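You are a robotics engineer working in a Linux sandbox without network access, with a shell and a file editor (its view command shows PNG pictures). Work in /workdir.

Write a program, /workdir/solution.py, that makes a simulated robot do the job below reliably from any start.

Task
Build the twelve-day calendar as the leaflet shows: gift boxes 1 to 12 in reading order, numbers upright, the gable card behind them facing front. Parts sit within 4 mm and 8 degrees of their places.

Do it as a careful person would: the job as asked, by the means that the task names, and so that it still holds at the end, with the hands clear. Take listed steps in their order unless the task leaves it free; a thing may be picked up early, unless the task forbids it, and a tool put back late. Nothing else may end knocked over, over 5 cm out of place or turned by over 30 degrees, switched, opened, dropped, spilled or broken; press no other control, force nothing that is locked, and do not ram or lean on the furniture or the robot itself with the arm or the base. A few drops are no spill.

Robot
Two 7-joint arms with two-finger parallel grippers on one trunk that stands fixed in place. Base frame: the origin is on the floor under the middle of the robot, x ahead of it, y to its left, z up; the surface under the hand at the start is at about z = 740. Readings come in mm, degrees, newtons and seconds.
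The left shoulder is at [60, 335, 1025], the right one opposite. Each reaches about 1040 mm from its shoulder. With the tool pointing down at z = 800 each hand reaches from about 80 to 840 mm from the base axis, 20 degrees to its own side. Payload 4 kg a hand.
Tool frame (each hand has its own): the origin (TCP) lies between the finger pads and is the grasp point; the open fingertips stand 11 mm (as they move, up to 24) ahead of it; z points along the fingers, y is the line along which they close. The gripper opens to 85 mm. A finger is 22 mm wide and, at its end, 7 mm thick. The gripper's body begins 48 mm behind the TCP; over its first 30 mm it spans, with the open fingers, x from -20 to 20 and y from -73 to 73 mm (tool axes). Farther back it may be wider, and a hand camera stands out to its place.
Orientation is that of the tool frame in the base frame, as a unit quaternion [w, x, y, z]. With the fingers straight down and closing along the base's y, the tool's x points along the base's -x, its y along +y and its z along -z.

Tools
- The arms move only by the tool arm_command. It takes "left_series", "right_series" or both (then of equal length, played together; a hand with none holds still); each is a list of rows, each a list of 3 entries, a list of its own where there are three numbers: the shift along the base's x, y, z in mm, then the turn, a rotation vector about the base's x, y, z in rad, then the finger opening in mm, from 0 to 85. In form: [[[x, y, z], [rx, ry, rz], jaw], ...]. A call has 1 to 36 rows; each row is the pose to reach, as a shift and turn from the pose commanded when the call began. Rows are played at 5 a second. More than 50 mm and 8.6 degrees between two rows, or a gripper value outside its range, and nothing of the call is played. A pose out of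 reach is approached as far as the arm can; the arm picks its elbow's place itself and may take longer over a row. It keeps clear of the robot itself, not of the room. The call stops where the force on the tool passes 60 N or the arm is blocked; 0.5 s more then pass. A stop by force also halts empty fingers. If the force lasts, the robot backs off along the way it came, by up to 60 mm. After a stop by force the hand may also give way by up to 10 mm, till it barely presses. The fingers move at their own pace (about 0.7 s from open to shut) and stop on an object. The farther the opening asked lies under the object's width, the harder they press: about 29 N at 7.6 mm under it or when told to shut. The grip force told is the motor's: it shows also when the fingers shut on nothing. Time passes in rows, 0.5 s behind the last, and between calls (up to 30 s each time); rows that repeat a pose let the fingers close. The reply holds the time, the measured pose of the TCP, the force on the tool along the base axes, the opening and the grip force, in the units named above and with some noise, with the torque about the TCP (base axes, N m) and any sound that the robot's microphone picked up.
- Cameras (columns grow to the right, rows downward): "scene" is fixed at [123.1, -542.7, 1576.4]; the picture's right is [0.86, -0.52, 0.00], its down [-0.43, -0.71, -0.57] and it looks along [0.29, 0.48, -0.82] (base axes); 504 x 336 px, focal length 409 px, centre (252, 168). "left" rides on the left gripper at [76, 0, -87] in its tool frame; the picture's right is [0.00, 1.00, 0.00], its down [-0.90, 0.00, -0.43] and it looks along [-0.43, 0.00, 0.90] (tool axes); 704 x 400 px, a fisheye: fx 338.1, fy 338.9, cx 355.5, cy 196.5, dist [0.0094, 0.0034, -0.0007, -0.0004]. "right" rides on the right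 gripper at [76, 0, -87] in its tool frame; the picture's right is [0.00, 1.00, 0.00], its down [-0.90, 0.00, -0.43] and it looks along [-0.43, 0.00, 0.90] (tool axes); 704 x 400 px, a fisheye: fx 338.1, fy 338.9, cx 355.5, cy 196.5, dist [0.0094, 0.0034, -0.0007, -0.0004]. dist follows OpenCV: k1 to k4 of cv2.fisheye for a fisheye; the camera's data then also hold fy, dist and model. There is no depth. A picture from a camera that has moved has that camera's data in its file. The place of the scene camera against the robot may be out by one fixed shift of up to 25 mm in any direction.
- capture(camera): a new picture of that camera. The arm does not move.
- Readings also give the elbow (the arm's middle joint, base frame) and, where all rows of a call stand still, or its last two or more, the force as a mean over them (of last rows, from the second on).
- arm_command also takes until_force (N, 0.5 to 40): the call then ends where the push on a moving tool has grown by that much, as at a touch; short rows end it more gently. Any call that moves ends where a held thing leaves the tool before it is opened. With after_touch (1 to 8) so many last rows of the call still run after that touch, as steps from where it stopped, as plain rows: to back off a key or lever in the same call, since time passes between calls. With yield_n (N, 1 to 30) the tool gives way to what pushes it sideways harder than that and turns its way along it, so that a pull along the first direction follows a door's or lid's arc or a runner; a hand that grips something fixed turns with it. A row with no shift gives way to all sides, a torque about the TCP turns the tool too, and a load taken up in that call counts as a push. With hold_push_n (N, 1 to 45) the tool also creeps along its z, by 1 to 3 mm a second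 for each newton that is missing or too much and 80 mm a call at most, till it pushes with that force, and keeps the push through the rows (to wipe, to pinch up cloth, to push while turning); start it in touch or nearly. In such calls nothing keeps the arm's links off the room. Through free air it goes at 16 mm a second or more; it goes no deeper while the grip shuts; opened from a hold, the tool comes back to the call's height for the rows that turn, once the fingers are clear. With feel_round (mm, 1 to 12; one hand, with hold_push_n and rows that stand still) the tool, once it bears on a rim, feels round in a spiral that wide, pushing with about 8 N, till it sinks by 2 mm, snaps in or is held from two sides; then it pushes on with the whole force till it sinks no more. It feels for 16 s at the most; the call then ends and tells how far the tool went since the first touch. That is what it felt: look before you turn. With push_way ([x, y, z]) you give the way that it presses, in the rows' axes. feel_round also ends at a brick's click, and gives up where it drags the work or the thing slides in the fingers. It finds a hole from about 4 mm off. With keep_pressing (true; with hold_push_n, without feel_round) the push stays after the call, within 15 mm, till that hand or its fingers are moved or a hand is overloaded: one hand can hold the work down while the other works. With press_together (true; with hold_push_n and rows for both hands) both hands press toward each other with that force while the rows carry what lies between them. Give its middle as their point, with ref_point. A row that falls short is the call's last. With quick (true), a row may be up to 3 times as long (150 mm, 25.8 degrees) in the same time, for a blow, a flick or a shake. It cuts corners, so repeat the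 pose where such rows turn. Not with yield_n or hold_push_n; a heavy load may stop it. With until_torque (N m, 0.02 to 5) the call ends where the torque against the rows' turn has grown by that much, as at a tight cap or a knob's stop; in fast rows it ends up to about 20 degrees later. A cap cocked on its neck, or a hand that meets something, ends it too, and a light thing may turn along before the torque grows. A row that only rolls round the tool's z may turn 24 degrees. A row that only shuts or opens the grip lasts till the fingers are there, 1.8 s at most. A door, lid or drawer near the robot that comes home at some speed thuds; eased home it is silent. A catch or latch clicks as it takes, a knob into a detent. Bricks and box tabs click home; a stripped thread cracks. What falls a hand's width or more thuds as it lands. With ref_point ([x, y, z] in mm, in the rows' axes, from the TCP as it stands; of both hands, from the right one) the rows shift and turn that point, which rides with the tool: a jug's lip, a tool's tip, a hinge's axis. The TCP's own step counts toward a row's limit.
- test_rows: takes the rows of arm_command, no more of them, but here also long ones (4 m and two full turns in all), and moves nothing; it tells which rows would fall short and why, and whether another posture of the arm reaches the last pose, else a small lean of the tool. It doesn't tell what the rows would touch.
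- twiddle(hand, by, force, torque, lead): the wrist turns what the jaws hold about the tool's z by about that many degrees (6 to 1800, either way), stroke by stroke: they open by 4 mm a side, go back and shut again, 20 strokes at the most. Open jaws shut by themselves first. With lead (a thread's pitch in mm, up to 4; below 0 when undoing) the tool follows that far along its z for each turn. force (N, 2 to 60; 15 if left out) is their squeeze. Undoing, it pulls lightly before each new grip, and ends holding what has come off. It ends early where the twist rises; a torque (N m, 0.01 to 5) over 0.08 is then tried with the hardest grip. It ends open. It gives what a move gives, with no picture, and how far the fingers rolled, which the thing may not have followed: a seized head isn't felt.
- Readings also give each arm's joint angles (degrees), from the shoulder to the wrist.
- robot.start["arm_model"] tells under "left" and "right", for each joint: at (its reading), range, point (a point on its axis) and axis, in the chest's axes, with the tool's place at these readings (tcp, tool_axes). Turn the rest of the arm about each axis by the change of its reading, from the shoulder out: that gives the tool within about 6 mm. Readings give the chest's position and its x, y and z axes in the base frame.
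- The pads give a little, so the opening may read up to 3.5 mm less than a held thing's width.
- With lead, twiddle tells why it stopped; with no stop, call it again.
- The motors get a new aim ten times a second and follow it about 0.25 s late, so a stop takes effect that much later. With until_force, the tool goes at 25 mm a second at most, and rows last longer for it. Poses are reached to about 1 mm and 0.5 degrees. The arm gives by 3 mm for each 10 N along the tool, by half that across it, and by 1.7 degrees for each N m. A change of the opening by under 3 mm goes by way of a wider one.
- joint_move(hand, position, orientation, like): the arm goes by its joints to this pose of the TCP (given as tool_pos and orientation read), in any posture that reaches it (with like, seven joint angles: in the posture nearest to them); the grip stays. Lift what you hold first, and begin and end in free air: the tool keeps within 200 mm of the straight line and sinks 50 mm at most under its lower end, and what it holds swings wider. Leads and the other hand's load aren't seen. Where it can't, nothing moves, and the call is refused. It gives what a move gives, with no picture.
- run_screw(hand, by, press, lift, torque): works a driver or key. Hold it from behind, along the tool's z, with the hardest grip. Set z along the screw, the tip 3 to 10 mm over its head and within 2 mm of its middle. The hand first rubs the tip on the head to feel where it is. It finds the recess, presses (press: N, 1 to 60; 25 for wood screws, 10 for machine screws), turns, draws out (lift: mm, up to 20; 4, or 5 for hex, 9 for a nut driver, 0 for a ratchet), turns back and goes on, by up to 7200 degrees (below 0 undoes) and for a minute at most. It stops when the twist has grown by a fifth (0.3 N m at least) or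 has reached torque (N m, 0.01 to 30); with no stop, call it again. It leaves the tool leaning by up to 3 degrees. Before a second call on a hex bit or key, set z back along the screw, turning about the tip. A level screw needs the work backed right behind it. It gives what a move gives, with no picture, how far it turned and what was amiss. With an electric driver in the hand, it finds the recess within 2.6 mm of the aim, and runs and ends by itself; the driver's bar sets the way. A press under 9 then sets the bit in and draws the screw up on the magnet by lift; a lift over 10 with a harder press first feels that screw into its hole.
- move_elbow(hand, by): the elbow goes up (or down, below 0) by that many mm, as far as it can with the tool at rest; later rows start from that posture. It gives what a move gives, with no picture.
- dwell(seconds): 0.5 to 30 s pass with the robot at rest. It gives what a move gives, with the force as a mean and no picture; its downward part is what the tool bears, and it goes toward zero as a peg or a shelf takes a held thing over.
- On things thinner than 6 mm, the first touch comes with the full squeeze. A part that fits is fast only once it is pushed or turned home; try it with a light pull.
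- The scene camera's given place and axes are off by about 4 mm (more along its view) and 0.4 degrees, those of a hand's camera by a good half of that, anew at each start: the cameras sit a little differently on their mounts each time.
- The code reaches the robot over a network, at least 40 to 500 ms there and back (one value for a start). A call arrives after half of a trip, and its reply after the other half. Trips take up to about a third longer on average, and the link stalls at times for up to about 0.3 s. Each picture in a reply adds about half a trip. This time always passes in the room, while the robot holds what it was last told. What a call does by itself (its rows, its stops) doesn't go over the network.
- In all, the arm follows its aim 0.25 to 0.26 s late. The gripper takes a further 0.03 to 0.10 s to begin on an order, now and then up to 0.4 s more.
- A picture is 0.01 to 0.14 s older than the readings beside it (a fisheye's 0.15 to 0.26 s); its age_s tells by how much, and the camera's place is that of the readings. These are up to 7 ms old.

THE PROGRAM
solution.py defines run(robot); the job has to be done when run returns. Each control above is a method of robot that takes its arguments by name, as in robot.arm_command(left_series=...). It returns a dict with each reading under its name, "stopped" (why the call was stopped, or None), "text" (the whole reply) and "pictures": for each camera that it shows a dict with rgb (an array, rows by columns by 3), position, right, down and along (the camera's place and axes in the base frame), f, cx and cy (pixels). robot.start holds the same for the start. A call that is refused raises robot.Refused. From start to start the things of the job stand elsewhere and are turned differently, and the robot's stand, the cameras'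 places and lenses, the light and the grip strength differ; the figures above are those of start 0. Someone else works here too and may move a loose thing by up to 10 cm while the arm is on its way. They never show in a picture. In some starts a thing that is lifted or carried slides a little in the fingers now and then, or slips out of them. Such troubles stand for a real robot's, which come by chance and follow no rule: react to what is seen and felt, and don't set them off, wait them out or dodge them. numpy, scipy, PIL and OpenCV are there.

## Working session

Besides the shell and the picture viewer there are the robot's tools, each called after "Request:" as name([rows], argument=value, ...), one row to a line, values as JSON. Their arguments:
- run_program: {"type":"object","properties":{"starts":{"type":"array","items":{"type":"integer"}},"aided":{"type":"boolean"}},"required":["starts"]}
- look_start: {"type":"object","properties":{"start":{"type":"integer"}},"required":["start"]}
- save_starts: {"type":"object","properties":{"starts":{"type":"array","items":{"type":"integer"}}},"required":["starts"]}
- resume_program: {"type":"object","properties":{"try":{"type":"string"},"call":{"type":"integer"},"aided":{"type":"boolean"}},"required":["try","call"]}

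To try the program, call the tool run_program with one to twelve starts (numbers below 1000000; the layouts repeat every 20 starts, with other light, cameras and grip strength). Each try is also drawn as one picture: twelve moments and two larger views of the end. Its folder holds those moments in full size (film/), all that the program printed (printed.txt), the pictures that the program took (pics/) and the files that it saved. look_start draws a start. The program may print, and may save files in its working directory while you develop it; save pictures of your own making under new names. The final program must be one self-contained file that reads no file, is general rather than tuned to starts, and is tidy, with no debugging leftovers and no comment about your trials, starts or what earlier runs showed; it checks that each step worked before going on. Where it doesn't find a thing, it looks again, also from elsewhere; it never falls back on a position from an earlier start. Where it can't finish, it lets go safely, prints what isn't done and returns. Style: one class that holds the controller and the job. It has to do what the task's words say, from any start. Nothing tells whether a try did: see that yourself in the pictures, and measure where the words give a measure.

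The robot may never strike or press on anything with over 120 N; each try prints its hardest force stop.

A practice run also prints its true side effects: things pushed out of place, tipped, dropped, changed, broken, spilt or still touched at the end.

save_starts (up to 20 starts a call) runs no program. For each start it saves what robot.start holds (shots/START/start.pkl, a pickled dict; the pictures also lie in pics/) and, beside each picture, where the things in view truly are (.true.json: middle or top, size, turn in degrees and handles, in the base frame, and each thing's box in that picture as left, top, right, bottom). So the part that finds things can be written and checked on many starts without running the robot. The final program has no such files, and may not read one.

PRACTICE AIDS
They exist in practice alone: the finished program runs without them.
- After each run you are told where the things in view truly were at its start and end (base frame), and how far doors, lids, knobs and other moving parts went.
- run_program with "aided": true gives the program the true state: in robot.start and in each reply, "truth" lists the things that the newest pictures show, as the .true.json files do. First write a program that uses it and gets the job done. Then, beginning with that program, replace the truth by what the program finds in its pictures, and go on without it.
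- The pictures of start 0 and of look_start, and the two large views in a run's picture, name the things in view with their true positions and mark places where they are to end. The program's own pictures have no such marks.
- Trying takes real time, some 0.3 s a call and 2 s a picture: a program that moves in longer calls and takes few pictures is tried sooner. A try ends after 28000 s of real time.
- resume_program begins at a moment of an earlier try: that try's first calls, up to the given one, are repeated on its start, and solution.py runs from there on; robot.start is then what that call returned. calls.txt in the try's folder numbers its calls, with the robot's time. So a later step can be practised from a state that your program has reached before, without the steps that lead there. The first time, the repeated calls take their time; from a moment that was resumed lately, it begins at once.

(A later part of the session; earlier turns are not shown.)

View /workdir/view/prev.png

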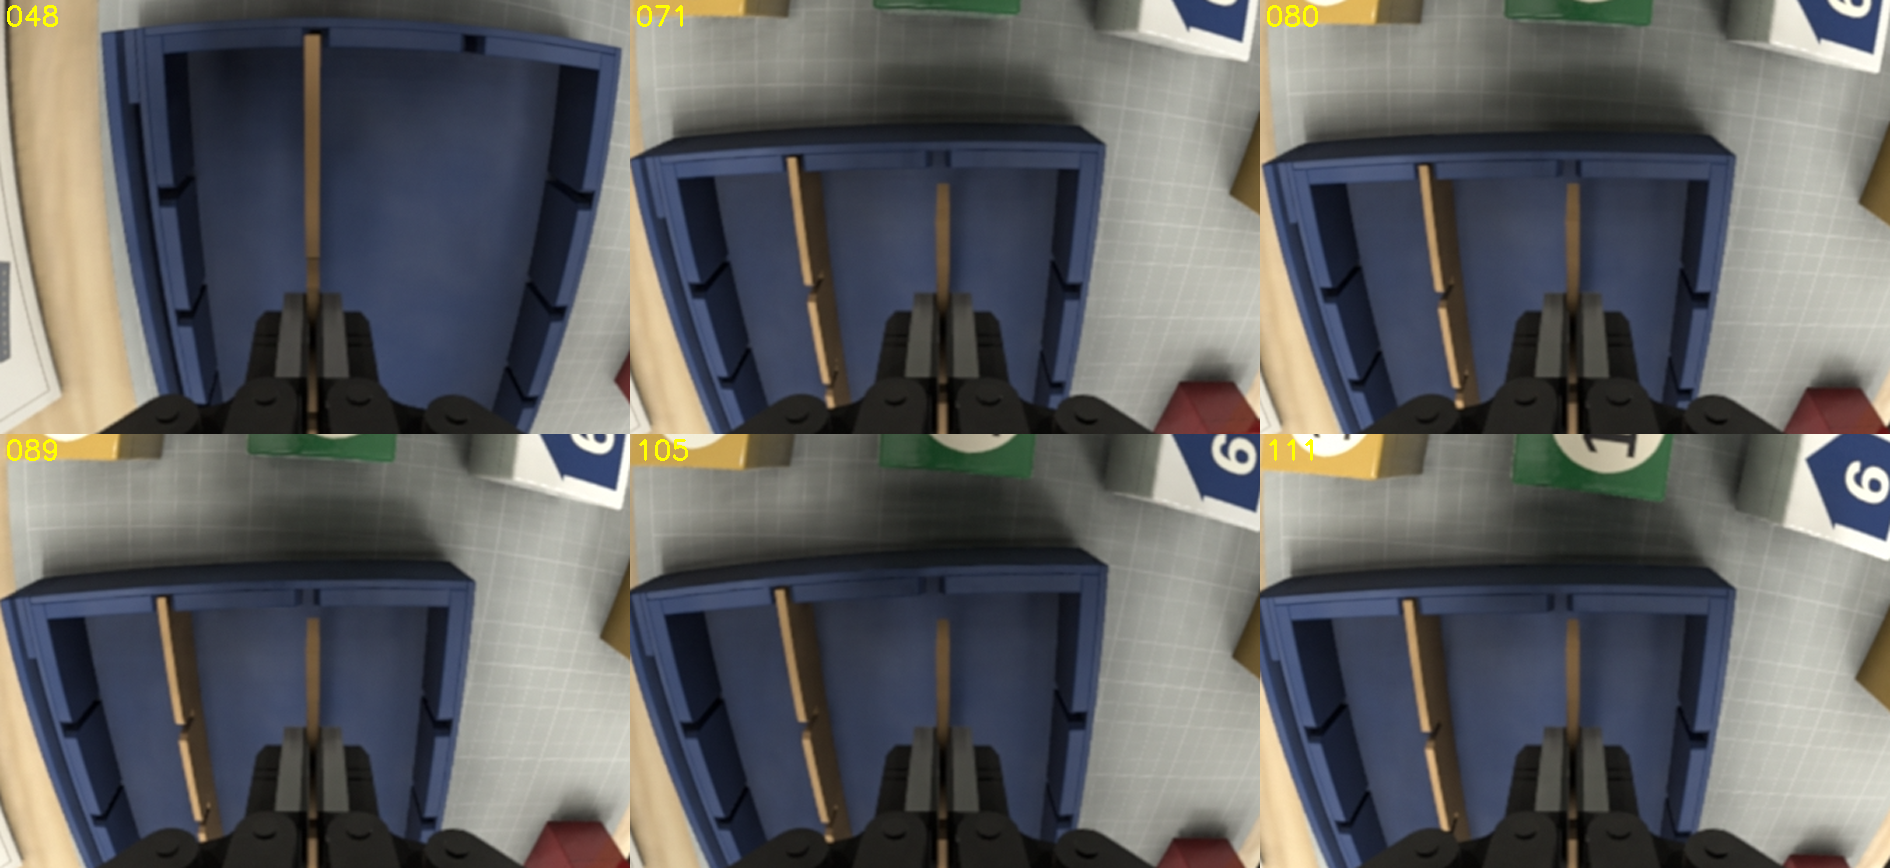

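```bash
cd /workdir; cat mk.sh; ls dev; cat dev/harness*.py 2>/dev/null | head -150; cat src/c_move.py
```

```text
#!/bin/bash
cd /workdir; cat src/*.py dev/harness.py > solution.py; python3 -m py_compile solution.py
base.py
cases.py
collect.py
collect2.py
drop.py
e1.py
e2.py
e_v.py
ed.py
ex.sh
harness.py
hunt.py
lastpics.py
mkexp.py
mont.py
odd.py
off.py
pcases.py
rec.py
sheet.py
src_v2
src_v3
src_v4
src_v5
src_v6
src_v7
src_v8
src_v9
t1.py
t10.py
t11.py
t12.py
t13.py
t14.py
t15.py
t16.py
t17.py
t18.py
t19.py
t2.py
t20.py
t21.py
t22.py
t23.py
t24.py
t25.py
t26.py
t27.py
t28.py
t3.py
t4.py
t5.py
t6.py
t7.py
t8.py
t9.py
vis.py
x_boxes.py
x_plates.py


# ---------------------------------------------------------------- DEV HARNESS
import pickle as _pickle, traceback as _tb, time as _time, sys as _sys, inspect as _inspect
np.set_printoptions(suppress=True, linewidth=220, precision=2)
_out = open('out.txt', 'w'); _log = {}; _G = SimpleNamespace(calls=0, truth=None)
def _fmt(a):
    if isinstance(a, np.ndarray):
        if a.shape == (4, 4): a = coords(a)
        return '[' + ' '.join('%.1f' % x for x in a.ravel()[:12]) + ']'
    if isinstance(a, (float, np.floating)): return '%.2f' % a
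    if isinstance(a, dict): return '{' + ', '.join(f'{k}:{_fmt(v)}' for k, v in a.items()) + '}'
    if isinstance(a, (tuple, list)): return '(' + ' '.join(_fmt(x) for x in a) + ')'
    if isinstance(a, SimpleNamespace): return '.'
    return str(a)[:150]
def _note(self, *a):
    print('#%d %.0fs' % (_G.calls, self.state['clock']), *[_fmt(x) for x in a], file=_out, flush=True)
Calendar.note = _note
class _Spy:
    def __init__(s, r): s.r = r; s.start = r.start; s.Refused = r.Refused; s.prev = None
    def __getattr__(s, n):
        f = getattr(s.r, n)
        def g(**k):
            _G.calls += 1
            rep = f(**k)
            if rep.get('truth'): _G.truth = rep['truth']
            if n not in ('capture', 'test_rows'):
                odd = [l for l in rep['text'].split('\n') if not l.startswith(('clock', 'left_', 'right_', 'chest', 'left joints', 'right joints')) and 'changed by as much' not in l]
                if odd: print('   !! #%d' % _G.calls, n, ' | '.join(odd)[:300], [rep[h + '_tool_pos'] for h in HANDS], file=_out, flush=True)
            return rep
        return g
_view_of = Calendar.view_of
def _logged_view(self, hand, picture):
    v = _view_of(self, hand, picture); name = 'p%03d' % _G.calls
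    pic = dict(picture); rgb = pic.pop('rgb'); cv2.imwrite(name + '.png', rgb[:, :, ::-1])
    _log[name] = dict(pic=pic, hand=hand, truth=_G.truth, last={k: x for k, x in self.state.items() if k not in ('pictures', 'arm_model')},
                      **copy.deepcopy({k: getattr(self, k) for k in ('mount', 'white', 'frame', 'rack', 'boxes', 'walls', 'seated', 'racked', 'work_area')}))
    _pickle.dump(_log, open('log.pkl', 'wb'))
    if _G.truth:
        if self.load: self.debug_truth(v, 'held')
        odd = [(t['name'], t['centre'], t['yaw'], t['tilt']) for t in _G.truth if t['tilt'] > 4]
        if odd and not (self.load): self.note('      L', odd)
    return v
Calendar.view_of = _logged_view
def _debug_truth(self, view, tag):
    T = _G.truth or []
    fr = [t for t in T if 'frame' in t['name']]
    tool = self.hand_pose(view.hand)
    near = sorted((t for t in T if 'frame' not in t['name']), key=lambda t: np.linalg.norm(np.array(t['centre']) - placed(tool, (0, 0, -30))))[:1]
    for t in near:
        F = pose(*fr[0]['centre'][:2], MAT_Z, fr[0]['yaw']) if fr else self.frame
        self.note('      T', tag, t['name'], 'in hand', placed(np.linalg.inv(tool), t['centre']), 'in frame', placed(np.linalg.inv(F), t['centre']), 'yaw', wrap(t['yaw'] - coords(F)[3]), 'tilt', t['tilt'], 'frame err', offset(F, self.frame)[[0, 1, 3]])
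Calendar.debug_truth = _debug_truth
def _wrap(name, before=None, after=None):
    if not hasattr(Calendar, name): return
    f = getattr(Calendar, name)
    def g(self, *a, **k):
        if before: self.note(name, *before(self, *a, **k))
        r = f(self, *a, **k)
        if after:
            x = after(self, r, _sys._getframe(1).f_code.co_name, *a, **k)
            if x is not None: self.note('  ' + name, *x)
        return r
    setattr(Calendar, name, g)
_wrap('fit_outline', after=lambda s, r, by, v, w, *a, **k: None if by in ('spot_boxes', 'calibrate') or by == 'see_held_box' and len(a[0]) == 1 else (by, offset(w, r[0]), r[1]))
_wrap('track_frame', after=lambda s, r, by, *a: None if r else ('FAILED', by))
_wrap('spiral', after=lambda s, r, by, h, g, held, *a, **k: (a, offset(g, s.hand_pose(h) @ held), 'F', np.array(s.state[h + '_contact_force']) @ g[:3, :3], '100T', 100 * np.array(s.state[h + '_torque']) @ g[:3, :3], 'STOP' if s.state['stopped'] else ''))
_wrap('lower', after=lambda s, r, by, h, g, held, *a, **k: (by, a, r))
_wrap('survey', after=lambda s, r, by: (s.frame, s.rack, s.mount, sorted(s.boxes)))
_wrap('pick_box', after=lambda s, r, by, n, h, g: (n, h, coords(g)[3:5], s.boxes.get(n), 'NONE' if r is None else r))
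_wrap('see_box_at', after=lambda s, r, by, v, n, g: ('UNSEEN', n, s.read_lid(v, g, n)[0]) if r is None else None)
for _n in ('search_box', 'search_rack', 'search_frame', 'overlook_frame', 'level_plate', 'stopover', 'set_box', 'set_plate', 'recover_box', 'recover_plate', 'put_down'):
    _wrap(_n, before=lambda s, *a, **k: a)
def _nearest(p):
    T = [t for t in _G.truth or [] if 'frame' not in t['name']]
    if not T: return ()
    t = min(T, key=lambda t: np.linalg.norm(np.array(t['centre']) - p))
    return ('TRUE', t['name'], 'err', p - np.array(t['centre']), 'tilt', t['tilt'], 'yaw', t['yaw'])
_wrap('hunt', after=lambda s, r, by, v, h, part, near, radius, *a: (len(v), radius, r[0], r[1], *_nearest(r[0][:3, 3])))
_wrap('label_side', after=lambda s, r, by, *a: (r, 'tilt', tilt(r)))
_wrap('locate_plate', after=lambda s, r, by, *a: (r, 'tilt', tilt(r)))
_wrap('take', after=lambda s, r, by, h, src, grip, w, o, c: (by, h, src @ grip, w, o, r, s.state[h + '_grip_width']) if by != 'pick_plate' or not r else None)
_wrap('grasp', after=lambda s, r, by, h, src, grip, w, c: (by, h, offset(src @ grip, s.hand_pose(h)), w, s.state[h + '_grip_width'], np.array(s.state[h + '_contact_force']), r) if by == 'hand_over' or not r or w not in (3, 43) else None)
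_wrap('hand_over', after=lambda s, r, by, *a: (r, s.active))
_wrap('stand_box', after=lambda s, r, by, *a: (r, 'tilt', tilt(r)))
_wrap('inspect', after=lambda s, r, by: (r,))
_run = run
def run(robot):
    t = _time.time()
    try: _run(_Spy(robot))
    except Exception: print(_tb.format_exc(), file=_out, flush=True); print('CRASH')
    print('real time %.0f s' % (_time.time() - t), file=_out, flush=True)
    # ------------------------------------------------------------------ motion

    @staticmethod
    def stretch(hand, where):
        """The distance from the shoulder to the wrist."""
        return np.linalg.norm(placed(where, (0, 0, WRIST)) - SHOULDER[hand])

    @staticmethod
    def bearing(hand, point):
        """The yaw at which the wrist is in the middle of its range."""
        dx, dy = point[:2] - SHOULDER[hand][:2]
        return 180. + np.degrees(np.arctan2(dy, dx))

    def twist(self, hand, where):
        """How far the wrist is turned from the middle of its range."""
        return wrap(coords(where)[3] - self.bearing(hand, where[:3, 3]))

    def strain(self, hand, where, rise):
        """The cost of taking a hand to a pose from that far above it."""
        twist = abs(self.twist(hand, where))
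        if self.stretch(hand, pose(z=rise) @ where) > ARM_REACH or twist > WRIST_TURN:
            return np.inf
        return max(twist - 110, 0) ** 2 / 100

    @staticmethod
    def within_reach(hand, where):
        """The pose, shifted level until the arm reaches it with its elbow ahead of the shoulder."""
        where = where.copy()
        for _ in range(200):
            wrist = placed(where, (0, 0, WRIST)) - SHOULDER[hand]
            cramped = np.linalg.norm(wrist - (0, 0, UPPER_ARM)) < FOREARM
            if not cramped and np.linalg.norm(wrist) <= ARM_REACH:
                break
            where[:2, 3] += (2 if cramped else -2) * wrist[:2] / np.linalg.norm(wrist[:2])
        return where

    def hand_room(self, heights, where, opening):
        """How far a hand at a pose stays above the things on a height map, give or take a mm."""
        half, parts = opening / 2, [HAND_BODY]
        for back in range(0, 100, 8):
            xs = np.linspace(-1, 1, 7) * np.interp(back, (38, 50), (13, 22))
            outer = np.interp(back, (0, 20, 38, 50, 88), (*(half + np.array([8, 11, 24, 32])), 73))
            ys = np.linspace(half * (back < 45), outer, 3 + back // 8)
            parts.append(grid(xs, np.r_[ys, -ys], (back - self.tip(opening),)))
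        return self.clearance(heights, placed(where, np.vstack(parts))).min() + 1

    def move(self, hand, *targets, jaw=None, step=40., touch=None, rest=1):
        """Takes a hand through some poses; False if a touch or a blockage ended the move."""
        if jaw is not None:
            self.jaw[hand] = float(jaw)
        path, last = [], self.aim[hand]
        for target in targets:
            a, b = coords(last), coords(target)
            for end, where in ((a, last), (b, target)):
                end[3] = self.bearing(hand, end) + self.twist(hand, where)
            yaw, pitch, roll = np.abs(b - a)[3:]
            count = int(np.ceil(max(np.linalg.norm((b - a)[:3]) / step,
                                    np.hypot(yaw + roll, pitch) / 8, 1)))
            path += [pose(*(a + (b - a) * (k + 1) / count)) for k in range(count)]
            last = target
        path += [last] * rest
        for first in range(0, len(path), 36):
            base, part = self.aim[hand], path[first:first + 36]
            rows = [[(p[:3, 3] - base[:3, 3]).tolist(),
                     Rotation.from_matrix(p[:3, :3] @ base[:3, :3].T).as_rotvec().tolist(),
                     self.jaw[hand]] for p in part]
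            guard = {'until_force': touch} if touch else {}
            self.state = self.robot.arm_command(**{hand + '_series': rows}, **guard)
            if self.load:
                self.last_held = self.hand_pose(self.load.hand)[:3, 3]
                if self.state[self.load.hand + '_grip_width'] < max(self.load.width - 7, 1):
                    print('Trouble: a part has slipped out of the fingers.')
                    self.load = None
            if self.state['stopped']:
                self.aim[hand] = self.hand_pose(hand)
                return False
            self.aim[hand] = part[-1]
        error = offset(last, self.hand_pose(hand))
        arrived = np.linalg.norm(error[:3]) < 8 and np.linalg.norm(error[3:]) < 4
        self.aim[hand] = last @ pose(*(error / 2 if arrived else error))
        return arrived

    def spiral(self, hand, goal, held, top, bottom, radius, touch=8):
        """Lowers a held part on a narrow spiral, which lets it find an opening.

        Gives the height over its goal at which it came to rest.
        """
        path = [pose(radius * np.cos(k * np.pi / 3), radius * np.sin(k * np.pi / 3), z)
                for k, z in enumerate(np.arange(top, bottom, -.5))] + [pose(z=bottom)]
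        grip = np.linalg.inv(held)
        self.move(hand, *(goal @ p @ grip for p in path), step=8, touch=touch, rest=3)
        return offset(goal, self.hand_pose(hand) @ held)[2]

    def lower(self, hand, goal, held, bottom, touch):
        """Lowers a held part straight until it touches; gives its height over its goal."""
        self.move(hand, goal @ pose(z=bottom) @ np.linalg.inv(held), step=3.5, touch=touch)
        return offset(goal, self.hand_pose(hand) @ held)[2]

    def press(self, hand, top, force=9):
        """Presses shut fingertips on a top at a pose; gives how far above it they came to rest."""
        def cost(option):
            where = top @ pose(0, 0, 0, *option) @ pose(0, 3.5, self.tip(0))
            return (2 * abs(option[1]) + min(self.strain(hand, where, 30), 1000)
                    + abs(self.twist(hand, where) - self.twist(hand, self.aim[hand])) / 20)

        turn, lean = min(product((45, 135, 225, 315), (0, 10, -10, 20, -20)), key=cost)
        tips = np.linalg.inv(pose(0, 0, 9 * np.sin(np.radians(abs(lean))), turn, lean)
                             @ pose(0, 3.5, self.tip(0)))
        above = top @ pose(z=32) @ np.linalg.inv(tips)
        self.travel(hand, above, self.aim[hand][2, 3], jaw=0)
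        height = self.lower(hand, top, tips, -5, force)
        self.move(hand, above, rest=0)
        return height

    def set_jaw(self, hand, opening):
        """Opens or shuts the fingers where they are; gives the width that they then have."""
        self.jaw[hand] = float(opening)
        self.state = self.robot.arm_command(
            **{hand + '_series': [[[0., 0., 0.], [0., 0., 0.], self.jaw[hand]]] * 3})
        return self.state[hand + '_grip_width']

    def release(self, hand, opening, rise):
        self.set_jaw(hand, opening)
        self.load = None
        self.move(hand, pose(z=rise) @ self.aim[hand], step=15, rest=0)

    def grasp(self, hand, source, grip, width, corners):
        """Shuts the fingers on a part and makes it the load; False if they find no such width."""
        if not max(width - 4.5, 1) < self.set_jaw(hand, max(width - 13, 0)) < width + 2.5:
            return False
        here = self.hand_pose(hand)
        miss = offset(source @ grip, here) * [1, 0, 1, 0, 1, 0]
        self.load = SimpleNamespace(hand=hand, home=here, held=np.linalg.inv(grip @ pose(*miss)),
                                    width=width, corners=corners)
        return True

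    @staticmethod
    def approach(where):
        """The pose from which open fingers slide down over a part to a grip."""
        closing = where[:3, 1]
        return pose(*(28 * (np.eye(3)[2] - closing[2] * closing))) @ where

    def take(self, hand, source, grip, width, opening, corners):
        """Grips a part and lifts it a little; False if the fingers miss it."""
        self.use(hand)
        at = source @ grip
        above = self.approach(at)
        if self.travel(hand, above, 915, jaw=opening) and self.move(hand, above):
            self.move(hand, at, step=5, touch=4)
            deep_enough = offset(at, self.hand_pose(hand))[2] < 6
            if deep_enough and self.grasp(hand, source, grip, width, corners):
                self.move(hand, pose(z=22) @ self.aim[hand], step=8, rest=0)
                return True
            self.set_jaw(hand, opening)
            self.move(hand, above)
        self.misses.append(at[:3, 3])
        return False

    def put_down(self):
        """Sets whatever is held down at its home: where it came from, unless it got another."""
        load = self.load
        if load:
            raised = self.within_reach(load.hand, pose(z=40) @ self.aim[load.hand])
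            self.move(load.hand, raised, step=5)
            if not self.travel(load.hand, pose(z=30) @ load.home, 930):
                self.park(load.hand)
                self.travel(load.hand, pose(z=30) @ load.home, 930)
        if self.load:
            self.move(load.hand, pose(z=-5) @ load.home, step=3.5, touch=5)
            self.release(load.hand, min(load.width + 12, 85), 40)

    def hand_over(self, meeting, grip, width):
        """Holds the load out at a pose for the other hand to grip; True if that hand has it."""
        load = self.load
        giver, taker = load.hand, OTHER[load.hand]
        self.travel(giver, meeting @ np.linalg.inv(load.held), 930)
        where = self.hand_pose(giver) @ load.held
        at = where @ grip
        taken = False
        if (self.load and self.travel(taker, at @ pose(z=60), 1000, jaw=width + 18)
                and self.move(taker, at @ pose(z=25)) and self.move(taker, at, step=5, touch=4)
                and self.load):
            # The giver eases its grip, since two full grips together can crush a part.
            self.set_jaw(giver, self.state[giver + '_grip_width'] - 2.5)
            taken = self.grasp(taker, where, grip, width, load.corners)
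        self.active = giver if taken else taker
        self.set_jaw(self.active, min(load.width + 14, 85) if taken else width + 18)
        self.move(self.active, self.aim[self.active] @ pose(z=60), step=10)
        self.use(taker if taken else giver)
        if not taken:
            self.put_down()
        return bool(self.load)

    @staticmethod
    def at_height(where, z):
        where = where.copy()
        where[2, 3] = z
        return where

    def travel(self, hand, target, height=CRUISE, jaw=None):
        """Goes up to a height, across, and down to the target; backs off if it is stopped."""
        here = self.aim[hand]
        up, over = (self.within_reach(hand, self.at_height(p, max(height, p[2, 3])))
                    for p in (here, target))
        if here[2, 3] < height - 1 and not self.move(hand, up, rest=0):
            return False
        if self.move(hand, *[over] * int(target[2, 3] < height - 1), target, jaw=jaw):
            return True
        self.move(hand, self.within_reach(hand, pose(z=15) @ self.aim[hand]))
        return False

    def use(self, hand):
        """Makes room for one hand, or for none, by parking the one in use."""
        if self.active not in (None, hand):
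            self.park(self.active)
        self.active = hand

    def park(self, hand):
        self.travel(hand, pose(430, SHOULDER[hand][1], 1030, 180), 960)
        self.take_posture(hand)

    def take_posture(self, hand):
        """Folds an arm back by its joints, with the elbow up and the wrist in mid range."""
        with suppress(self.robot.Refused):
            self.state = self.robot.joint_move(hand=hand, position=PARK[hand],
                                               orientation=[0, 1, 0, 0], like=PARK_JOINTS)
            self.aim[hand] = self.hand_pose(hand)

    def viewpoint(self, hand, point, distance, yaw, pitch, slant):
        """The hand's pose that puts its camera that far above a point, seen at a slant."""
        back = placed(pose(yaw=yaw), (-distance * np.tan(np.radians(slant)), 0, distance))
        return self.within_reach(hand, pose(*(point + back), yaw, pitch) @ pose(*-CAMERA))

    def look(self, hand, point, distance, yaw=180., pitch=8., slant=12., jaw=85):
        self.use(hand)
        self.travel(hand, self.viewpoint(hand, point, distance, yaw, pitch, slant), jaw=jaw)
        return self.shoot(hand)

    def glances(self, hand, point, jaw=62):
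        """Pictures of a point: from where the hand is, then from around it, past any glare."""
        yield self.shoot(hand)
        above = pose(*point[:2], max(CRUISE + 20, point[2] + 110), coords(self.aim[hand])[3])
        for shift in ((70, 0), (10, 75), (10, -75)):
            self.travel(hand, self.within_reach(hand, above @ pose(*shift)), jaw=jaw)
            yield self.shoot(hand)

    def sweep(self, near):
        """Pictures of the whole table, one after another, beginning near a point."""
        points = grid((380, 580), (-420, -200, 20, 240, 420), (MAT_Z,))
        for point in sorted(points, key=lambda p: np.linalg.norm(p - near)):
            yield self.look(nearer_hand(point), point, 340)

    def circle(self, point, distance, heights):
        """Slanted pictures of a point from four sides."""
        hand = nearer_hand(point)
        point = np.r_[point[:2], MAT_Z + 28]
        views = []
        for turn in (-135, -45, 45, 135):
            for slant in (33, 20, 5):
                angles = self.bearing(hand, point) + turn, -6, slant
                lower = self.viewpoint(hand, point, distance - 10, *angles)
                if self.hand_room(heights, lower, 85) > 0:
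                    views.append(self.look(hand, point, distance, *angles))
                    break
        self.park(hand)
        return views
```

```bash
cd /workdir; cat src/a_head.py; cat src/g_main.py
```

```text
"""Builds the twelve-day calendar: dividers, numbered gift boxes, gable card.

Poses are 4x4 matrices in the base frame (mm, degrees). A hand's pose has z up along the
hand, the fingers closing along y and the camera on its -x side. A part's pose has x along
the reading direction and y toward the calendar's back. Its origin is the middle of the
underside (frame, dividers, card) or of the labelled top (boxes).
"""
import copy
from contextlib import suppress
from functools import partial
from itertools import product
from types import SimpleNamespace

import cv2
import numpy as np
from scipy.ndimage import gaussian_filter1d
from scipy.optimize import linear_sum_assignment
from scipy.spatial.transform import Rotation

# Robot.
HANDS = ('left', 'right')
SHOULDER = {'left': np.array([60., 335., 1025.]), 'right': np.array([60., -335., 1025.])}
WRIST, ARM_REACH, WRIST_TURN = 310., 722., 160.
UPPER_ARM, FOREARM = 420., 314.
CAMERA = np.array([-75.6, 0., 87.1])
TOOL_DOWN = np.diag([-1., 1., -1.])
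PARK = {'left': [320, 470, 1030], 'right': [320, -380, 1030]}
PARK_JOINTS = [0, 0, 0, 110, 0, 70, 0]
CRUISE = 900.
SIDE = {'left': 1, 'right': -1}
OTHER = {'left': 'right', 'right': 'left'}
TIP_BY_OPENING = ([0, 20, 44, 56, 70, 85], [24., 23.8, 21.8, 19.9, 16.2, 10.8])

# Kit, as the leaflet shows it.
TABLE_Z, MAT_Z = 740., 746.
FLOOR, RIM, FRAME_X, FRAME_Y = 6., 36., 105.5, 87.
PITCH, GRID_Y, CARD_SLOT_Y = 49., -6., 77.5
CELL, DEPTH = 46., RIM - FLOOR
BOX, BOX_HEIGHT = 43., 46.
CUBE, CUBE_WIDTH = 22., 44.5
BOX_GRIP, BOX_HOVER = 11., 60.
RACK_PITCH, RACK_BOARD, RACK_X, RACK_Y = 50., 12., 40., 140.
RACK_ORDER = ('short', 'short', 'short', 'long', 'long', 'card')
CARD = RACK_ORDER.index('card')
PLATE_OUTLINE = {
    'long': [(100, 0), (102, 2), (102, 30)],
    'short': [(75, 0), (77, 2), (77, 30)],
    'card': [(78, 0), (80, 2), (80, 62), (0, 108)],
}
PINCH_ALONG = {'long': (25, -25, 50, 70), 'short': (0, 25, 50), 'card': (0,)}
PINCH_DEPTH = {'long': 15, 'short': 15, 'card': 28}
NOTCHES = {'long': ((-49, 0, 49), 8), 'short': ((-24.5, 24.5), -8)}
NAMES = {'long': 'long divider', 'short': 'short divider', 'card': 'gable card'}
BOX_COLOUR = dict(enumerate(
    'red green yellow teal purple white teal purple white red green yellow'.split(), 1))
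HUE = {'red': 356., 'wood': 35., 'yellow': 43., 'green': 134., 'teal': 183., 'purple': 266.}
HOUSE = [(0, 19.5), (17.8, 4.2), (15.6, 4.2), (15.6, -16.8), (-15.6, -16.8), (-15.6, 4.2),
         (-17.8, 4.2)]
BAUBLE = [(4, 18.2),
          *((15.5 * np.sin(a), 15.5 * np.cos(a) - 3) for a in np.linspace(.26, 6.023, 38)),
          (-4, 18.2)]
DIGIT_STROKES = {
    '0': [[0, 7, 3, 6, 4.3, 2, 4.3, -2, 3, -6, 0, -7, -3, -6, -4.3, -2, -4.3, 2, -3, 6, 0, 7]],
    '1': [[-4.3, 4, .3, 7, .3, -7], [-4.3, -7, 5, -7]],
    '2': [[-4.2, 4, -2.7, 6.3, 0, 7, 2.8, 6.3, 4, 3.7, 3, 1, -2.5, -3.7, -4.3, -7, 4.7, -7]],
    '3': [[-4.2, 4.3, -2.5, 6.5, 0, 7, 2.8, 6.3, 3.9, 3.8, 2.6, 1.2, -1, .3, 3, -.8, 4.3, -3.6,
           3, -6.3, 0, -7, -2.8, -6.4, -4.4, -4]],
    '4': [[2.6, -7.3, 2.6, 7, -4.8, -3.6, 5.2, -3.6]],
    '5': [[3.9, 7, -3.3, 7, -3.8, .3, 0, 2, 3, 1, 4.3, -2.4, 3, -6, 0, -7, -2.8, -6.4, -4.3, -4.3]],
    '6': [[3.8, 5, 2.3, 6.7, 0, 7, -2.9, 5.3, -4.1, 0, -3.2, -5, 0, -7, 3, -6, 4.3, -2.6, 3, .9,
           0, 1.9, -3.9, -.8]],
    '7': [[-4.5, 7, 4.3, 7, 1, 1.5, -.8, -3, -1.3, -7.3]],
    '8': [[0, .4, -3, 1.6, -3.9, 4, -2.7, 6.4, 0, 7.1, 2.7, 6.4, 3.9, 4, 3, 1.6, 0, .4, -3.2, -.9,
           -4.3, -3.5, -3, -6.3, 0, -7.1, 3, -6.3, 4.3, -3.5, 3.2, -.9, 0, .4]],
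    '9': [[-3.8, -5, -2.3, -6.7, 0, -7, 2.9, -5.3, 4.1, 0, 3.2, 5, 0, 7, -3, 6, -4.3, 2.6, -3, -.9,
           0, -1.9, 3.9, .8]],
}

# Raster of the height map: its corner, rows and columns, and step.
MAP_CORNER, MAP_SIZE, MAP_STEP = np.array([100., -800.]), (800, 500), 2.

# Spread of the expected pose for a fit: x, y, z, yaw, pitch, roll.
FIXED = 1e-3
ON_TABLE = (20, 20, FIXED, 10, FIXED, FIXED)
NEARLY_STILL = (2, 2, FIXED, 1, FIXED, FIXED)
FALLEN = (4, 4, 4, 5, 5, 8)


def pose(x=0., y=0., z=0., yaw=0., pitch=0., roll=0.):
    matrix = np.eye(4)
    matrix[:3, :3] = Rotation.from_euler('ZYX', [yaw, pitch, roll], degrees=True).as_matrix()
    matrix[:3, 3] = x, y, z
    return matrix


def coords(matrix):
    """x, y, z, yaw, pitch and roll of a pose."""
    return np.r_[matrix[:3, 3], Rotation.from_matrix(matrix[:3, :3]).as_euler('ZYX', degrees=True)]


def offset(base, other):
    """The coordinates of one pose in the axes of another."""
    return coords(np.linalg.inv(base) @ other)


def placed(matrix, points):
    return np.asarray(points, float) @ matrix[:3, :3].T + matrix[:3, 3]


def wrap(angle):
    return (angle + 180.) % 360. - 180.


def grid(xs, ys, zs=(0.,)):
    return np.array(list(product(xs, ys, zs)), float)


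def solve(residual, spread, scale, start=None, steps=5):
    """Robust Gauss-Newton with a zero-mean prior; gives the solution and its residuals."""
    spread = np.array(spread, float)
    x = np.zeros(len(spread)) if start is None else start.copy()
    free = np.flatnonzero(spread > FIXED)
    for _ in range(steps):
        r = residual(x)
        slope = np.stack([(residual(x + .1 * np.eye(len(x))[i]) - r) / .1 for i in free], 1)
        weighted = slope.T / (scale ** 2 + r ** 2)
        prior = 1 / spread[free] ** 2
        gradient = weighted @ r + prior * x[free]
        x[free] -= np.linalg.solve(weighted @ slope + np.diag(prior), gradient)
    return x, residual(x)


def apart(a, b):
    """The distance between the origins of two poses in the level plane."""
    return np.linalg.norm(a[:2, 3] - b[:2, 3])


def nearer_hand(point):
    return 'left' if point[1] > 0 else 'right'


def tilt(matrix):
    return np.degrees(np.arccos(np.clip(matrix[2, 2], -1, 1)))


def solid(corners, material):
    """A convex shape, seen by its silhouette."""
    return SimpleNamespace(corners=np.array(corners, float), edges=None, material=material)


def mirrored(outline, ys):
    return [(side * x, y, z) for x, z in outline for side in (-1, 1) for y in ys]


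def label(number):
    """The house or bauble on a box's lid, as edges that run clockwise."""
    corners = np.pad(HOUSE if number <= 6 else BAUBLE, ((0, 0), (0, 1)))
    edges = np.stack([corners, np.roll(corners, -1, 0)], 1)
    edges = edges[np.linalg.norm(edges[:, 0] - edges[:, 1], axis=1) > 2.3]
    return SimpleNamespace(corners=corners, edges=edges,
                           material='dark' if BOX_COLOUR[number] == 'white' else 'pale')


def block(x, y, top, bottom=0.):
    return grid((-x, x), (-y, y), (bottom, top))


def figure(faces, colour):
    """What is looked for when a part has fallen: faces round its middle, and their colour.

    A face is an axis, its distance along that axis, and its corners in the two other axes.
    It stands for the opposite face as well. Its edges become points with outward directions.
    """
    points, outward, axes = [], [], []
    for axis, distance, corners in faces:
        ring = np.insert(np.array(corners, float), axis, distance, axis=1)
        for a, b in zip(ring, np.roll(ring, -1, 0)):
            count = int(np.linalg.norm(b - a) / 20) + 1
            normal = np.cross(b - a, np.eye(3)[axis]) / np.linalg.norm(b - a)
            points += [a + (b - a) * (k + .5) / count for k in range(count)]
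            outward += [normal * np.sign(normal @ (a - ring.mean(0)))] * count
            axes += [axis] * count
    return SimpleNamespace(points=np.array(points), outward=np.array(outward), axes=np.array(axes),
                           half=np.abs(points).max(0), colour=colour)


def rectangle(x, y):
    return [(-x, -y), (x, -y), (x, y), (-x, y)]


FRAME = solid(grid((-FRAME_X, FRAME_X), (-FRAME_Y, FRAME_Y), (0, RIM)), 'blue')
PLATE = {kind: solid(mirrored(outline, (-1.5, 1.5)), 'wood')
         for kind, outline in PLATE_OUTLINE.items()}
CARD_FACE = solid(mirrored(((78, 0), (80, 2), (80, 54), (0, 99.5)), (-1.5,)), 'red')
CARD_GABLE = SimpleNamespace(edges=np.array([[(-78, -1.5, 55.1), (0, -1.5, 99.5)],
                                             [(0, -1.5, 99.5), (78, -1.5, 55.1)]]), material='red')
LABEL = {number: label(number) for number in BOX_COLOUR}
CARD_PLACE = pose(0, CARD_SLOT_Y, FLOOR)
CARD_TOP = np.array([(x, 0, 108 - 46 * abs(x) / 80) for x in range(-80, 81, 10)])
BOX_CORNERS = grid((-BOX / 2, BOX / 2), (-BOX / 2, BOX / 2), (-BOX_HEIGHT, 0))
BOX_ABOVE_RIM = grid((-BOX / 2, BOX / 2), (-BOX / 2, BOX / 2), (DEPTH - BOX_HEIGHT, 0))
BOX_FOOT = SimpleNamespace(edges=np.array([grid((-21.2,), (-17, 17), (-BOX_HEIGHT,))] * 2),
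                           material=None)
LID_POINTS = grid(np.arange(-19.5, 20), np.arange(-19.5, 20))
CUBE_TURNS = [pose(0, 0, 0, 0, pitch, roll) @ pose(yaw=yaw) for yaw in range(0, 360, 90)
              for pitch, roll in ((0, 0), (0, 90), (0, 180), (0, -90), (90, 0), (-90, 0))]
BOX_FIGURE = {number: figure([(axis, CUBE, rectangle(CUBE, CUBE)) for axis in range(3)], colour)
              for number, colour in BOX_COLOUR.items()}
PLATE_FIGURES = {
    'long': [figure([(1, 1.5, rectangle(102, 15))], 'wood')],
    'short': [figure([(1, 1.5, rectangle(77, 15))], 'wood')],
    'card': [figure([(1, 1.5, [(-80, -54), (80, -54), (80, eaves), (0, eaves + 46), (-80, eaves)])],
                    colour) for eaves, colour in ((0, 'red'), (8, 'wood'))],
}
# Points on a hand's camera and wrist.
HAND_BODY = np.vstack([CAMERA + grid(*[np.linspace(-28, 28, 8)] * 2, (-18, 35)),
                       *(placed(pose(yaw=yaw), grid((50,), (0,), range(80, 320, 20)))
                         for yaw in range(0, 360, 15))])
# Where a hand holds a part out to the other one: the two lean apart at a right angle.
MEETING = {hand: pose(470, 0, 910, 180, 0, 45 * SIDE[hand]) for hand in HANDS}


class Calendar:
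    """The controller of both arms and the job."""

    def __init__(self, robot):
        self.robot = robot
        self.state = robot.start
        self.aim = {hand: self.hand_pose(hand) for hand in HANDS}
        self.jaw = {hand: 85. for hand in HANDS}
        self.mount = {hand: np.zeros(6) for hand in HANDS}
        self.white = {}
        self.labels = {number: self.draw_label(number) for number in BOX_COLOUR}
        self.label_bank = self.turned_labels()
        self.frame = None
        self.rack = None
        self.boxes = {}
        self.racked = set(range(len(RACK_ORDER)))
        self.seated = set()
        self.walls = {(0, 0), (0, 4), (1, 0), (1, 3)}
        self.load = None
        self.last_held = None
        self.misses = []
        self.dice = np.random.default_rng(0)
        self.work_area = None
        self.active = None

    # ------------------------------------------------------------------ the job

    def inspect(self):
        """Looks the finished calendar over from its front; gives what is not seen to be right."""
        unseen, card_seen = set(BOX_COLOUR), False
        hand = self.active
        for dx, dy, distance in ((0, -20, 250), (-110, -70, 220), (110, -70, 220), (0, -120, 190),
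                                 (60, 50, 220)):
            front, bearing = coords(self.frame)[3] + 90, self.bearing(hand, self.frame[:3, 3])
            yaw = min((front, front + 90, front - 90),
                      key=lambda yaw: max(abs(wrap(yaw - bearing)), 140))
            point = placed(self.frame, (dx, dy, FLOOR + BOX_HEIGHT))
            view = self.look(hand, point, distance, yaw, 10, 8)
            card = self.frame @ CARD_PLACE
            where, share = self.fit_outline([view], card, [CARD_GABLE], (3, 1, 3, 1, FIXED, FIXED),
                                            (6, 3))
            card_seen |= share > .5 and np.abs(offset(card, where)[:4]).max() < 4
            unseen = {n for n in unseen if not self.count_seated(view, n)}
            if card_seen and not unseen:
                break
            self.track_frame(view)
        return [f'box {n}' for n in sorted(unseen)] + [NAMES['card']] * (not card_seen)

    def work_through(self, stage):
        """Runs the steps of a stage and strikes them off; one that fails is tried again last."""
        for name in 2 * list(stage):
            try:
                if name in stage:
                    stage[name]()
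                    del stage[name]
            except (RuntimeError, self.robot.Refused) as trouble:
                print(f'Trouble: {trouble}.')
                self.put_down()
        return not stage

    def build(self):
        stages = [
            {'survey of the kit': self.survey},
            {'back long divider': partial(self.set_divider, 3, 1, 2),
             'front long divider': partial(self.set_divider, 4, 1, 1)},
            {f'short divider {n}': partial(self.set_divider, 3 - n, 0, n) for n in (1, 2, 3)},
            {f'box {n}': partial(self.set_box, n) for n in BOX_COLOUR},
            {NAMES['card']: partial(self.set_plate, CARD, CARD_PLACE)},
        ]
        if all(self.work_through(stage) for stage in stages):
            doubts = self.inspect()
            print('Not seen in place: ' + ', '.join(doubts) if doubts else 'The calendar is built.')
        else:
            print('Not done: ' + ', '.join(name for stage in stages for name in stage))
        self.use(None)


def run(robot):
    Calendar(robot).build()
```

```bash
cd /workdir; cp solution.py dev/solution_v9.py; ./mk.sh
```

```text
(no output)
```

Request:
run_program(starts=[131], aided=true)

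```text
start 131: the program ran to its end; ended at 713 s after 342 calls; force stops 0; side effects: none; picture: runs/030_start131/film.png
truly, at the start (base frame, mm): calendar frame middle [487.0, -54.0, 764.0], turned -85.0 degrees; long divider middle [451.0, 204.0, 773.0], turned -89.0 degrees; long divider middle [501.0, 205.0, 773.0], turned -89.0 degrees; short divider middle [301.0, 202.0, 773.0], turned -89.0 degrees; short divider middle [351.0, 203.0, 773.0], turned -89.0 degrees; short divider middle [401.0, 203.0, 773.0], turned -89.0 degrees; gable card middle [551.0, 205.0, 812.0], turned -89.0 degrees; gift box middle [548.0, -305.0, 769.0], turned -94.0 degrees; gift box middle [389.0, -387.0, 769.0], turned -89.0 degrees; gift box middle [305.0, -164.0, 769.0], turned 81.0 degrees; gift box middle [468.0, -306.0, 769.0], turned -90.0 degrees; gift box middle [303.0, -253.0, 769.0], turned -85.0 degrees; gift box middle [387.0, -227.0, 769.0], turned -91.0 degrees; gift box middle [568.0, -383.0, 769.0], turned 115.0 degrees; gift box middle [454.0, -370.0, 769.0], turned -111.0 degrees; gift box middle [388.0, -307.0, 769.0], turned -87.0 degrees
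truly, at the end (base frame, mm): calendar frame middle [487.0, -57.0, 764.0], turned -85.0 degrees; long divider middle [505.0, -56.0, 767.0], turned -85.0 degrees; long divider middle [456.0, -60.0, 767.0], turned -85.0 degrees; short divider middle [485.0, -107.0, 767.0], turned 5.0 degrees; short divider middle [481.0, -57.0, 767.0], turned -175.0 degrees; short divider middle [476.0, -9.0, 767.0], turned -175.0 degrees; gable card middle [564.0, -50.0, 806.0], turned -85.0 degrees; gift box middle [523.0, 21.0, 775.0], turned -85.0 degrees; gift box middle [527.0, -31.0, 775.0], turned -86.0 degrees; gift box middle [532.0, -77.0, 775.0], turned -85.0 degrees; gift box middle [535.0, -127.0, 775.0], turned -85.0 degrees; gift box middle [474.0, 16.0, 775.0], turned -85.0 degrees; gift box middle [480.0, -34.0, 775.0], turned -85.0 degrees; gift box middle [483.0, -82.0, 775.0], turned -84.0 degrees; gift box middle [487.0, -131.0, 775.0], turned -85.0 degrees; gift box middle [426.0, 11.0, 775.0], turned -85.0 degrees
The calendar is built.
```

```bash
cd /workdir; grep -n "set_plate" runs/030_start131/out.txt; sed -n '/set_plate 3/,/set_plate 2/p' runs/030_start131/out.txt | cut -c1-230
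```

```text
9:#26 66s set_plate 3 [0.0 18.5 6.0 0.0 0.0 0.0]
17:#43 108s set_plate 4 [0.0 -30.5 6.0 0.0 0.0 0.0]
25:#61 151s set_plate 2 [-49.0 -6.0 6.0 90.0 0.0 0.0]
33:#79 193s set_plate 1 [0.0 -6.0 6.0 90.0 0.0 0.0]
41:#97 234s set_plate 0 [49.0 -6.0 6.0 90.0 0.0 0.0]
180:#317 654s set_plate 5 [0.0 77.5 6.0 0.0 0.0 0.0]
#26 66s set_plate 3 [0.0 18.5 6.0 0.0 0.0 0.0]
#28 71s   fit_outline measure_racked [-0.2 -1.0 0.0 0.1 0.0 0.0] 0.58
#36 87s       T held long divider in hand [26.2 0.3 -25.0] in frame [-2.4 18.3 71.0] yaw 0.00 tilt 0 frame err [-0.8 -0.5 -0.0]
#36 87s   fit_outline aim_plate [-1.1 -0.4 0.0 0.0 0.0 -0.0] 1.00
#36 87s   fit_outline track_frame [-0.5 0.1 0.0 -0.0 0.0 0.0] 0.97
#37 95s   spiral (36.00 22.00 2) [1.1 -0.2 22.5 0.1 -0.0 -0.0] F [-0.8 0.5 -0.8] 100T [0.0 0.0 0.0] 
#38 98s   lower put_plate (-5 10) 0.02
#42 107s   lower press (-5 9) -0.19
#43 108s set_plate 4 [0.0 -30.5 6.0 0.0 0.0 0.0]
#46 114s   fit_outline measure_racked [0.3 -1.3 0.0 0.0 0.0 0.0] 0.58
#54 129s       T held long divider in hand [68.2 0.4 -28.1] in frame [-3.8 -31.8 72.0] yaw 0.00 tilt 0 frame err [-2.3 -0.3 -0.1]
#54 129s   fit_outline aim_plate [-1.7 -0.6 0.0 -0.0 0.0 0.0] 0.70
#54 129s   fit_outline track_frame [1.2 0.3 0.0 0.3 0.0 0.0] 0.81
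#55 138s   spiral (36.00 22.00 2) [0.6 0.4 22.6 0.2 -0.0 0.0] F [1.1 -0.1 -0.1] 100T [-0.2 -2.0 2.0] 
#56 141s   lower put_plate (-5 10) -0.19
#60 150s   lower press (-5 9) -0.10
#61 151s set_plate 2 [-49.0 -6.0 6.0 90.0 0.0 0.0]
```

```bash
cd /workdir; cat > solution.py <<'E'
import numpy as np
def run(robot):
    s = robot.start
    print({k: s[k] for k in ('clock','left_tool_pos','left_orientation','left_contact_force','left_torque','left_grip_width','stopped') if k in s})
    for cam in ('left', 'scene'):
        r = robot.capture(camera=cam)
        for t in r['truth']:
            if 'frame' in t['name'] or 'long' in t['name']:
                print(cam, {k: t[k] for k in ('name','centre','yaw','tilt')})
E
```

```text
(no output)
```

Request:
resume_program(try="029_start131", call=54, aided=true)

```text
start 131: the program ran to its end; ended at 131 s after 2 calls; force stops 0; side effects: days long1 is still touched; picture: runs/031_start131/film.png
truly, at the start (base frame, mm): calendar frame middle [487.0, -54.0, 764.0], turned -85.0 degrees; long divider middle [451.0, 204.0, 773.0], turned -89.0 degrees; long divider middle [501.0, 205.0, 773.0], turned -89.0 degrees; short divider middle [301.0, 202.0, 773.0], turned -89.0 degrees; short divider middle [351.0, 203.0, 773.0], turned -89.0 degrees; short divider middle [401.0, 203.0, 773.0], turned -89.0 degrees; gable card middle [551.0, 205.0, 812.0], turned -89.0 degrees; gift box middle [548.0, -305.0, 769.0], turned -94.0 degrees; gift box middle [389.0, -387.0, 769.0], turned -89.0 degrees; gift box middle [305.0, -164.0, 769.0], turned 81.0 degrees; gift box middle [468.0, -306.0, 769.0], turned -90.0 degrees; gift box middle [303.0, -253.0, 769.0], turned -85.0 degrees; gift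 box middle [387.0, -227.0, 769.0], turned -91.0 degrees; gift box middle [568.0, -383.0, 769.0], turned 115.0 degrees; gift box middle [454.0, -370.0, 769.0], turned -111.0 degrees; gift box middle [388.0, -307.0, 769.0], turned -87.0 degrees
truly, at the end (base frame, mm): calendar frame middle [487.0, -55.0, 764.0], turned -85.0 degrees; long divider middle [506.0, -53.0, 767.0], turned -85.0 degrees; long divider middle [456.0, -55.0, 817.0], turned -85.0 degrees; short divider middle [301.0, 202.0, 773.0], turned -89.0 degrees; short divider middle [351.0, 203.0, 773.0], turned -89.0 degrees; short divider middle [401.0, 203.0, 773.0], turned -89.0 degrees; gable card middle [551.0, 205.0, 812.0], turned -89.0 degrees; gift box middle [548.0, -305.0, 769.0], turned -94.0 degrees; gift box middle [389.0, -387.0, 769.0], turned -89.0 degrees; gift box middle [305.0, -164.0, 769.0], turned 81.0 degrees; gift box middle [468.0, -306.0, 769.0], turned -90.0 degrees; gift box middle [303.0, -253.0, 769.0], turned -85.0 degrees; gift box middle [387.0, -227.0, 769.0], turned -91.0 degrees; gift box middle [568.0, -383.0, 769.0], turned 115.0 degrees; gift box middle [454.0, -370.0, 769.0], turned -111.0 degrees; gift box middle [388.0, -307.0, 769.0], turned -87.0 degrees
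{'clock': 129.2, 'left_tool_pos': [461.0, -121.5, 845.3], 'left_orientation': [0.002, 0.735, -0.678, 0.0], 'left_contact_force': [0.1, 0.3, 0.1], 'left_torque': [0.01, 0.01, 0.0], 'left_grip_width': 2.8, 'stopped': None}
left {'name': 'calendar frame', 'centre': [487.0, -55.0, 764.0], 'yaw': -85.0, 'tilt': 0}
left {'name': 'long divider', 'centre': [506.0, -53.0, 767.0], 'yaw': -85.0, 'tilt': 0}
left {'name': 'long divider', 'centre': [456.0, -55.0, 818.0], 'yaw': -85.0, 'tilt': 0}
scene {'name': 'calendar frame', 'centre': [487.0, -55.0, 764.0], 'yaw': -85.0, 'tilt': 0}
scene {'name': 'long divider', 'centre': [506.0, -53.0, 767.0], 'yaw': -85.0, 'tilt': 0}
scene {'name': 'long divider', 'centre': [456.0, -55.0, 818.0], 'yaw': -85.0, 'tilt': 0}
```

Request:
resume_program(try="029_start131", call=55, aided=true)

```text
start 131: the program ran to its end; ended at 136 s after 2 calls; force stops 0; side effects: days long1 is still touched; picture: runs/032_start131/film.png
truly, at the start (base frame, mm): calendar frame middle [487.0, -54.0, 764.0], turned -85.0 degrees; long divider middle [451.0, 204.0, 773.0], turned -89.0 degrees; long divider middle [501.0, 205.0, 773.0], turned -89.0 degrees; short divider middle [301.0, 202.0, 773.0], turned -89.0 degrees; short divider middle [351.0, 203.0, 773.0], turned -89.0 degrees; short divider middle [401.0, 203.0, 773.0], turned -89.0 degrees; gable card middle [551.0, 205.0, 812.0], turned -89.0 degrees; gift box middle [548.0, -305.0, 769.0], turned -94.0 degrees; gift box middle [389.0, -387.0, 769.0], turned -89.0 degrees; gift box middle [305.0, -164.0, 769.0], turned 81.0 degrees; gift box middle [468.0, -306.0, 769.0], turned -90.0 degrees; gift box middle [303.0, -253.0, 769.0], turned -85.0 degrees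; gift box middle [387.0, -227.0, 769.0], turned -91.0 degrees; gift box middle [568.0, -383.0, 769.0], turned 115.0 degrees; gift box middle [454.0, -370.0, 769.0], turned -111.0 degrees; gift box middle [388.0, -307.0, 769.0], turned -87.0 degrees
truly, at the end (base frame, mm): calendar frame middle [487.0, -55.0, 764.0], turned -85.0 degrees; long divider middle [506.0, -53.0, 767.0], turned -85.0 degrees; long divider middle [459.0, -60.0, 796.0], turned -85.0 degrees; short divider middle [301.0, 202.0, 773.0], turned -89.0 degrees; short divider middle [351.0, 203.0, 773.0], turned -89.0 degrees; short divider middle [401.0, 203.0, 773.0], turned -89.0 degrees; gable card middle [551.0, 205.0, 812.0], turned -89.0 degrees; gift box middle [548.0, -305.0, 769.0], turned -94.0 degrees; gift box middle [389.0, -387.0, 769.0], turned -89.0 degrees; gift box middle [305.0, -164.0, 769.0], turned 81.0 degrees; gift box middle [468.0, -306.0, 769.0], turned -90.0 degrees; gift box middle [303.0, -253.0, 769.0], turned -85.0 degrees; gift box middle [387.0, -227.0, 769.0], turned -91.0 degrees; gift box middle [568.0, -383.0, 769.0], turned 115.0 degrees; gift box middle [454.0, -370.0, 769.0], turned -111.0 degrees; gift box middle [388.0, -307.0, 769.0], turned -87.0 degrees
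{'clock': 134.8, 'left_tool_pos': [464.5, -125.8, 824.0], 'left_orientation': [0.002, 0.738, -0.675, 0.001], 'left_contact_force': [-0.3, -0.3, 0.1], 'left_torque': [0.01, 0.05, 0.01], 'left_grip_width': 2.8, 'stopped': "stopped in row 21 (left hand): the force on the tool changed by as much as was asked; the commanded pose now lies on the row's line, as far along as the tool got"}
left {'name': 'calendar frame', 'centre': [487.0, -55.0, 764.0], 'yaw': -85.0, 'tilt': 0}
left {'name': 'long divider', 'centre': [506.0, -53.0, 767.0], 'yaw': -85.0, 'tilt': 0}
left {'name': 'long divider', 'centre': [459.0, -59.0, 796.0], 'yaw': -85.0, 'tilt': 0}
scene {'name': 'calendar frame', 'centre': [487.0, -55.0, 764.0], 'yaw': -85.0, 'tilt': 0}
scene {'name': 'long divider', 'centre': [506.0, -53.0, 767.0], 'yaw': -85.0, 'tilt': 0}
scene {'name': 'long divider', 'centre': [459.0, -60.0, 796.0], 'yaw': -85.0, 'tilt': 0}
```

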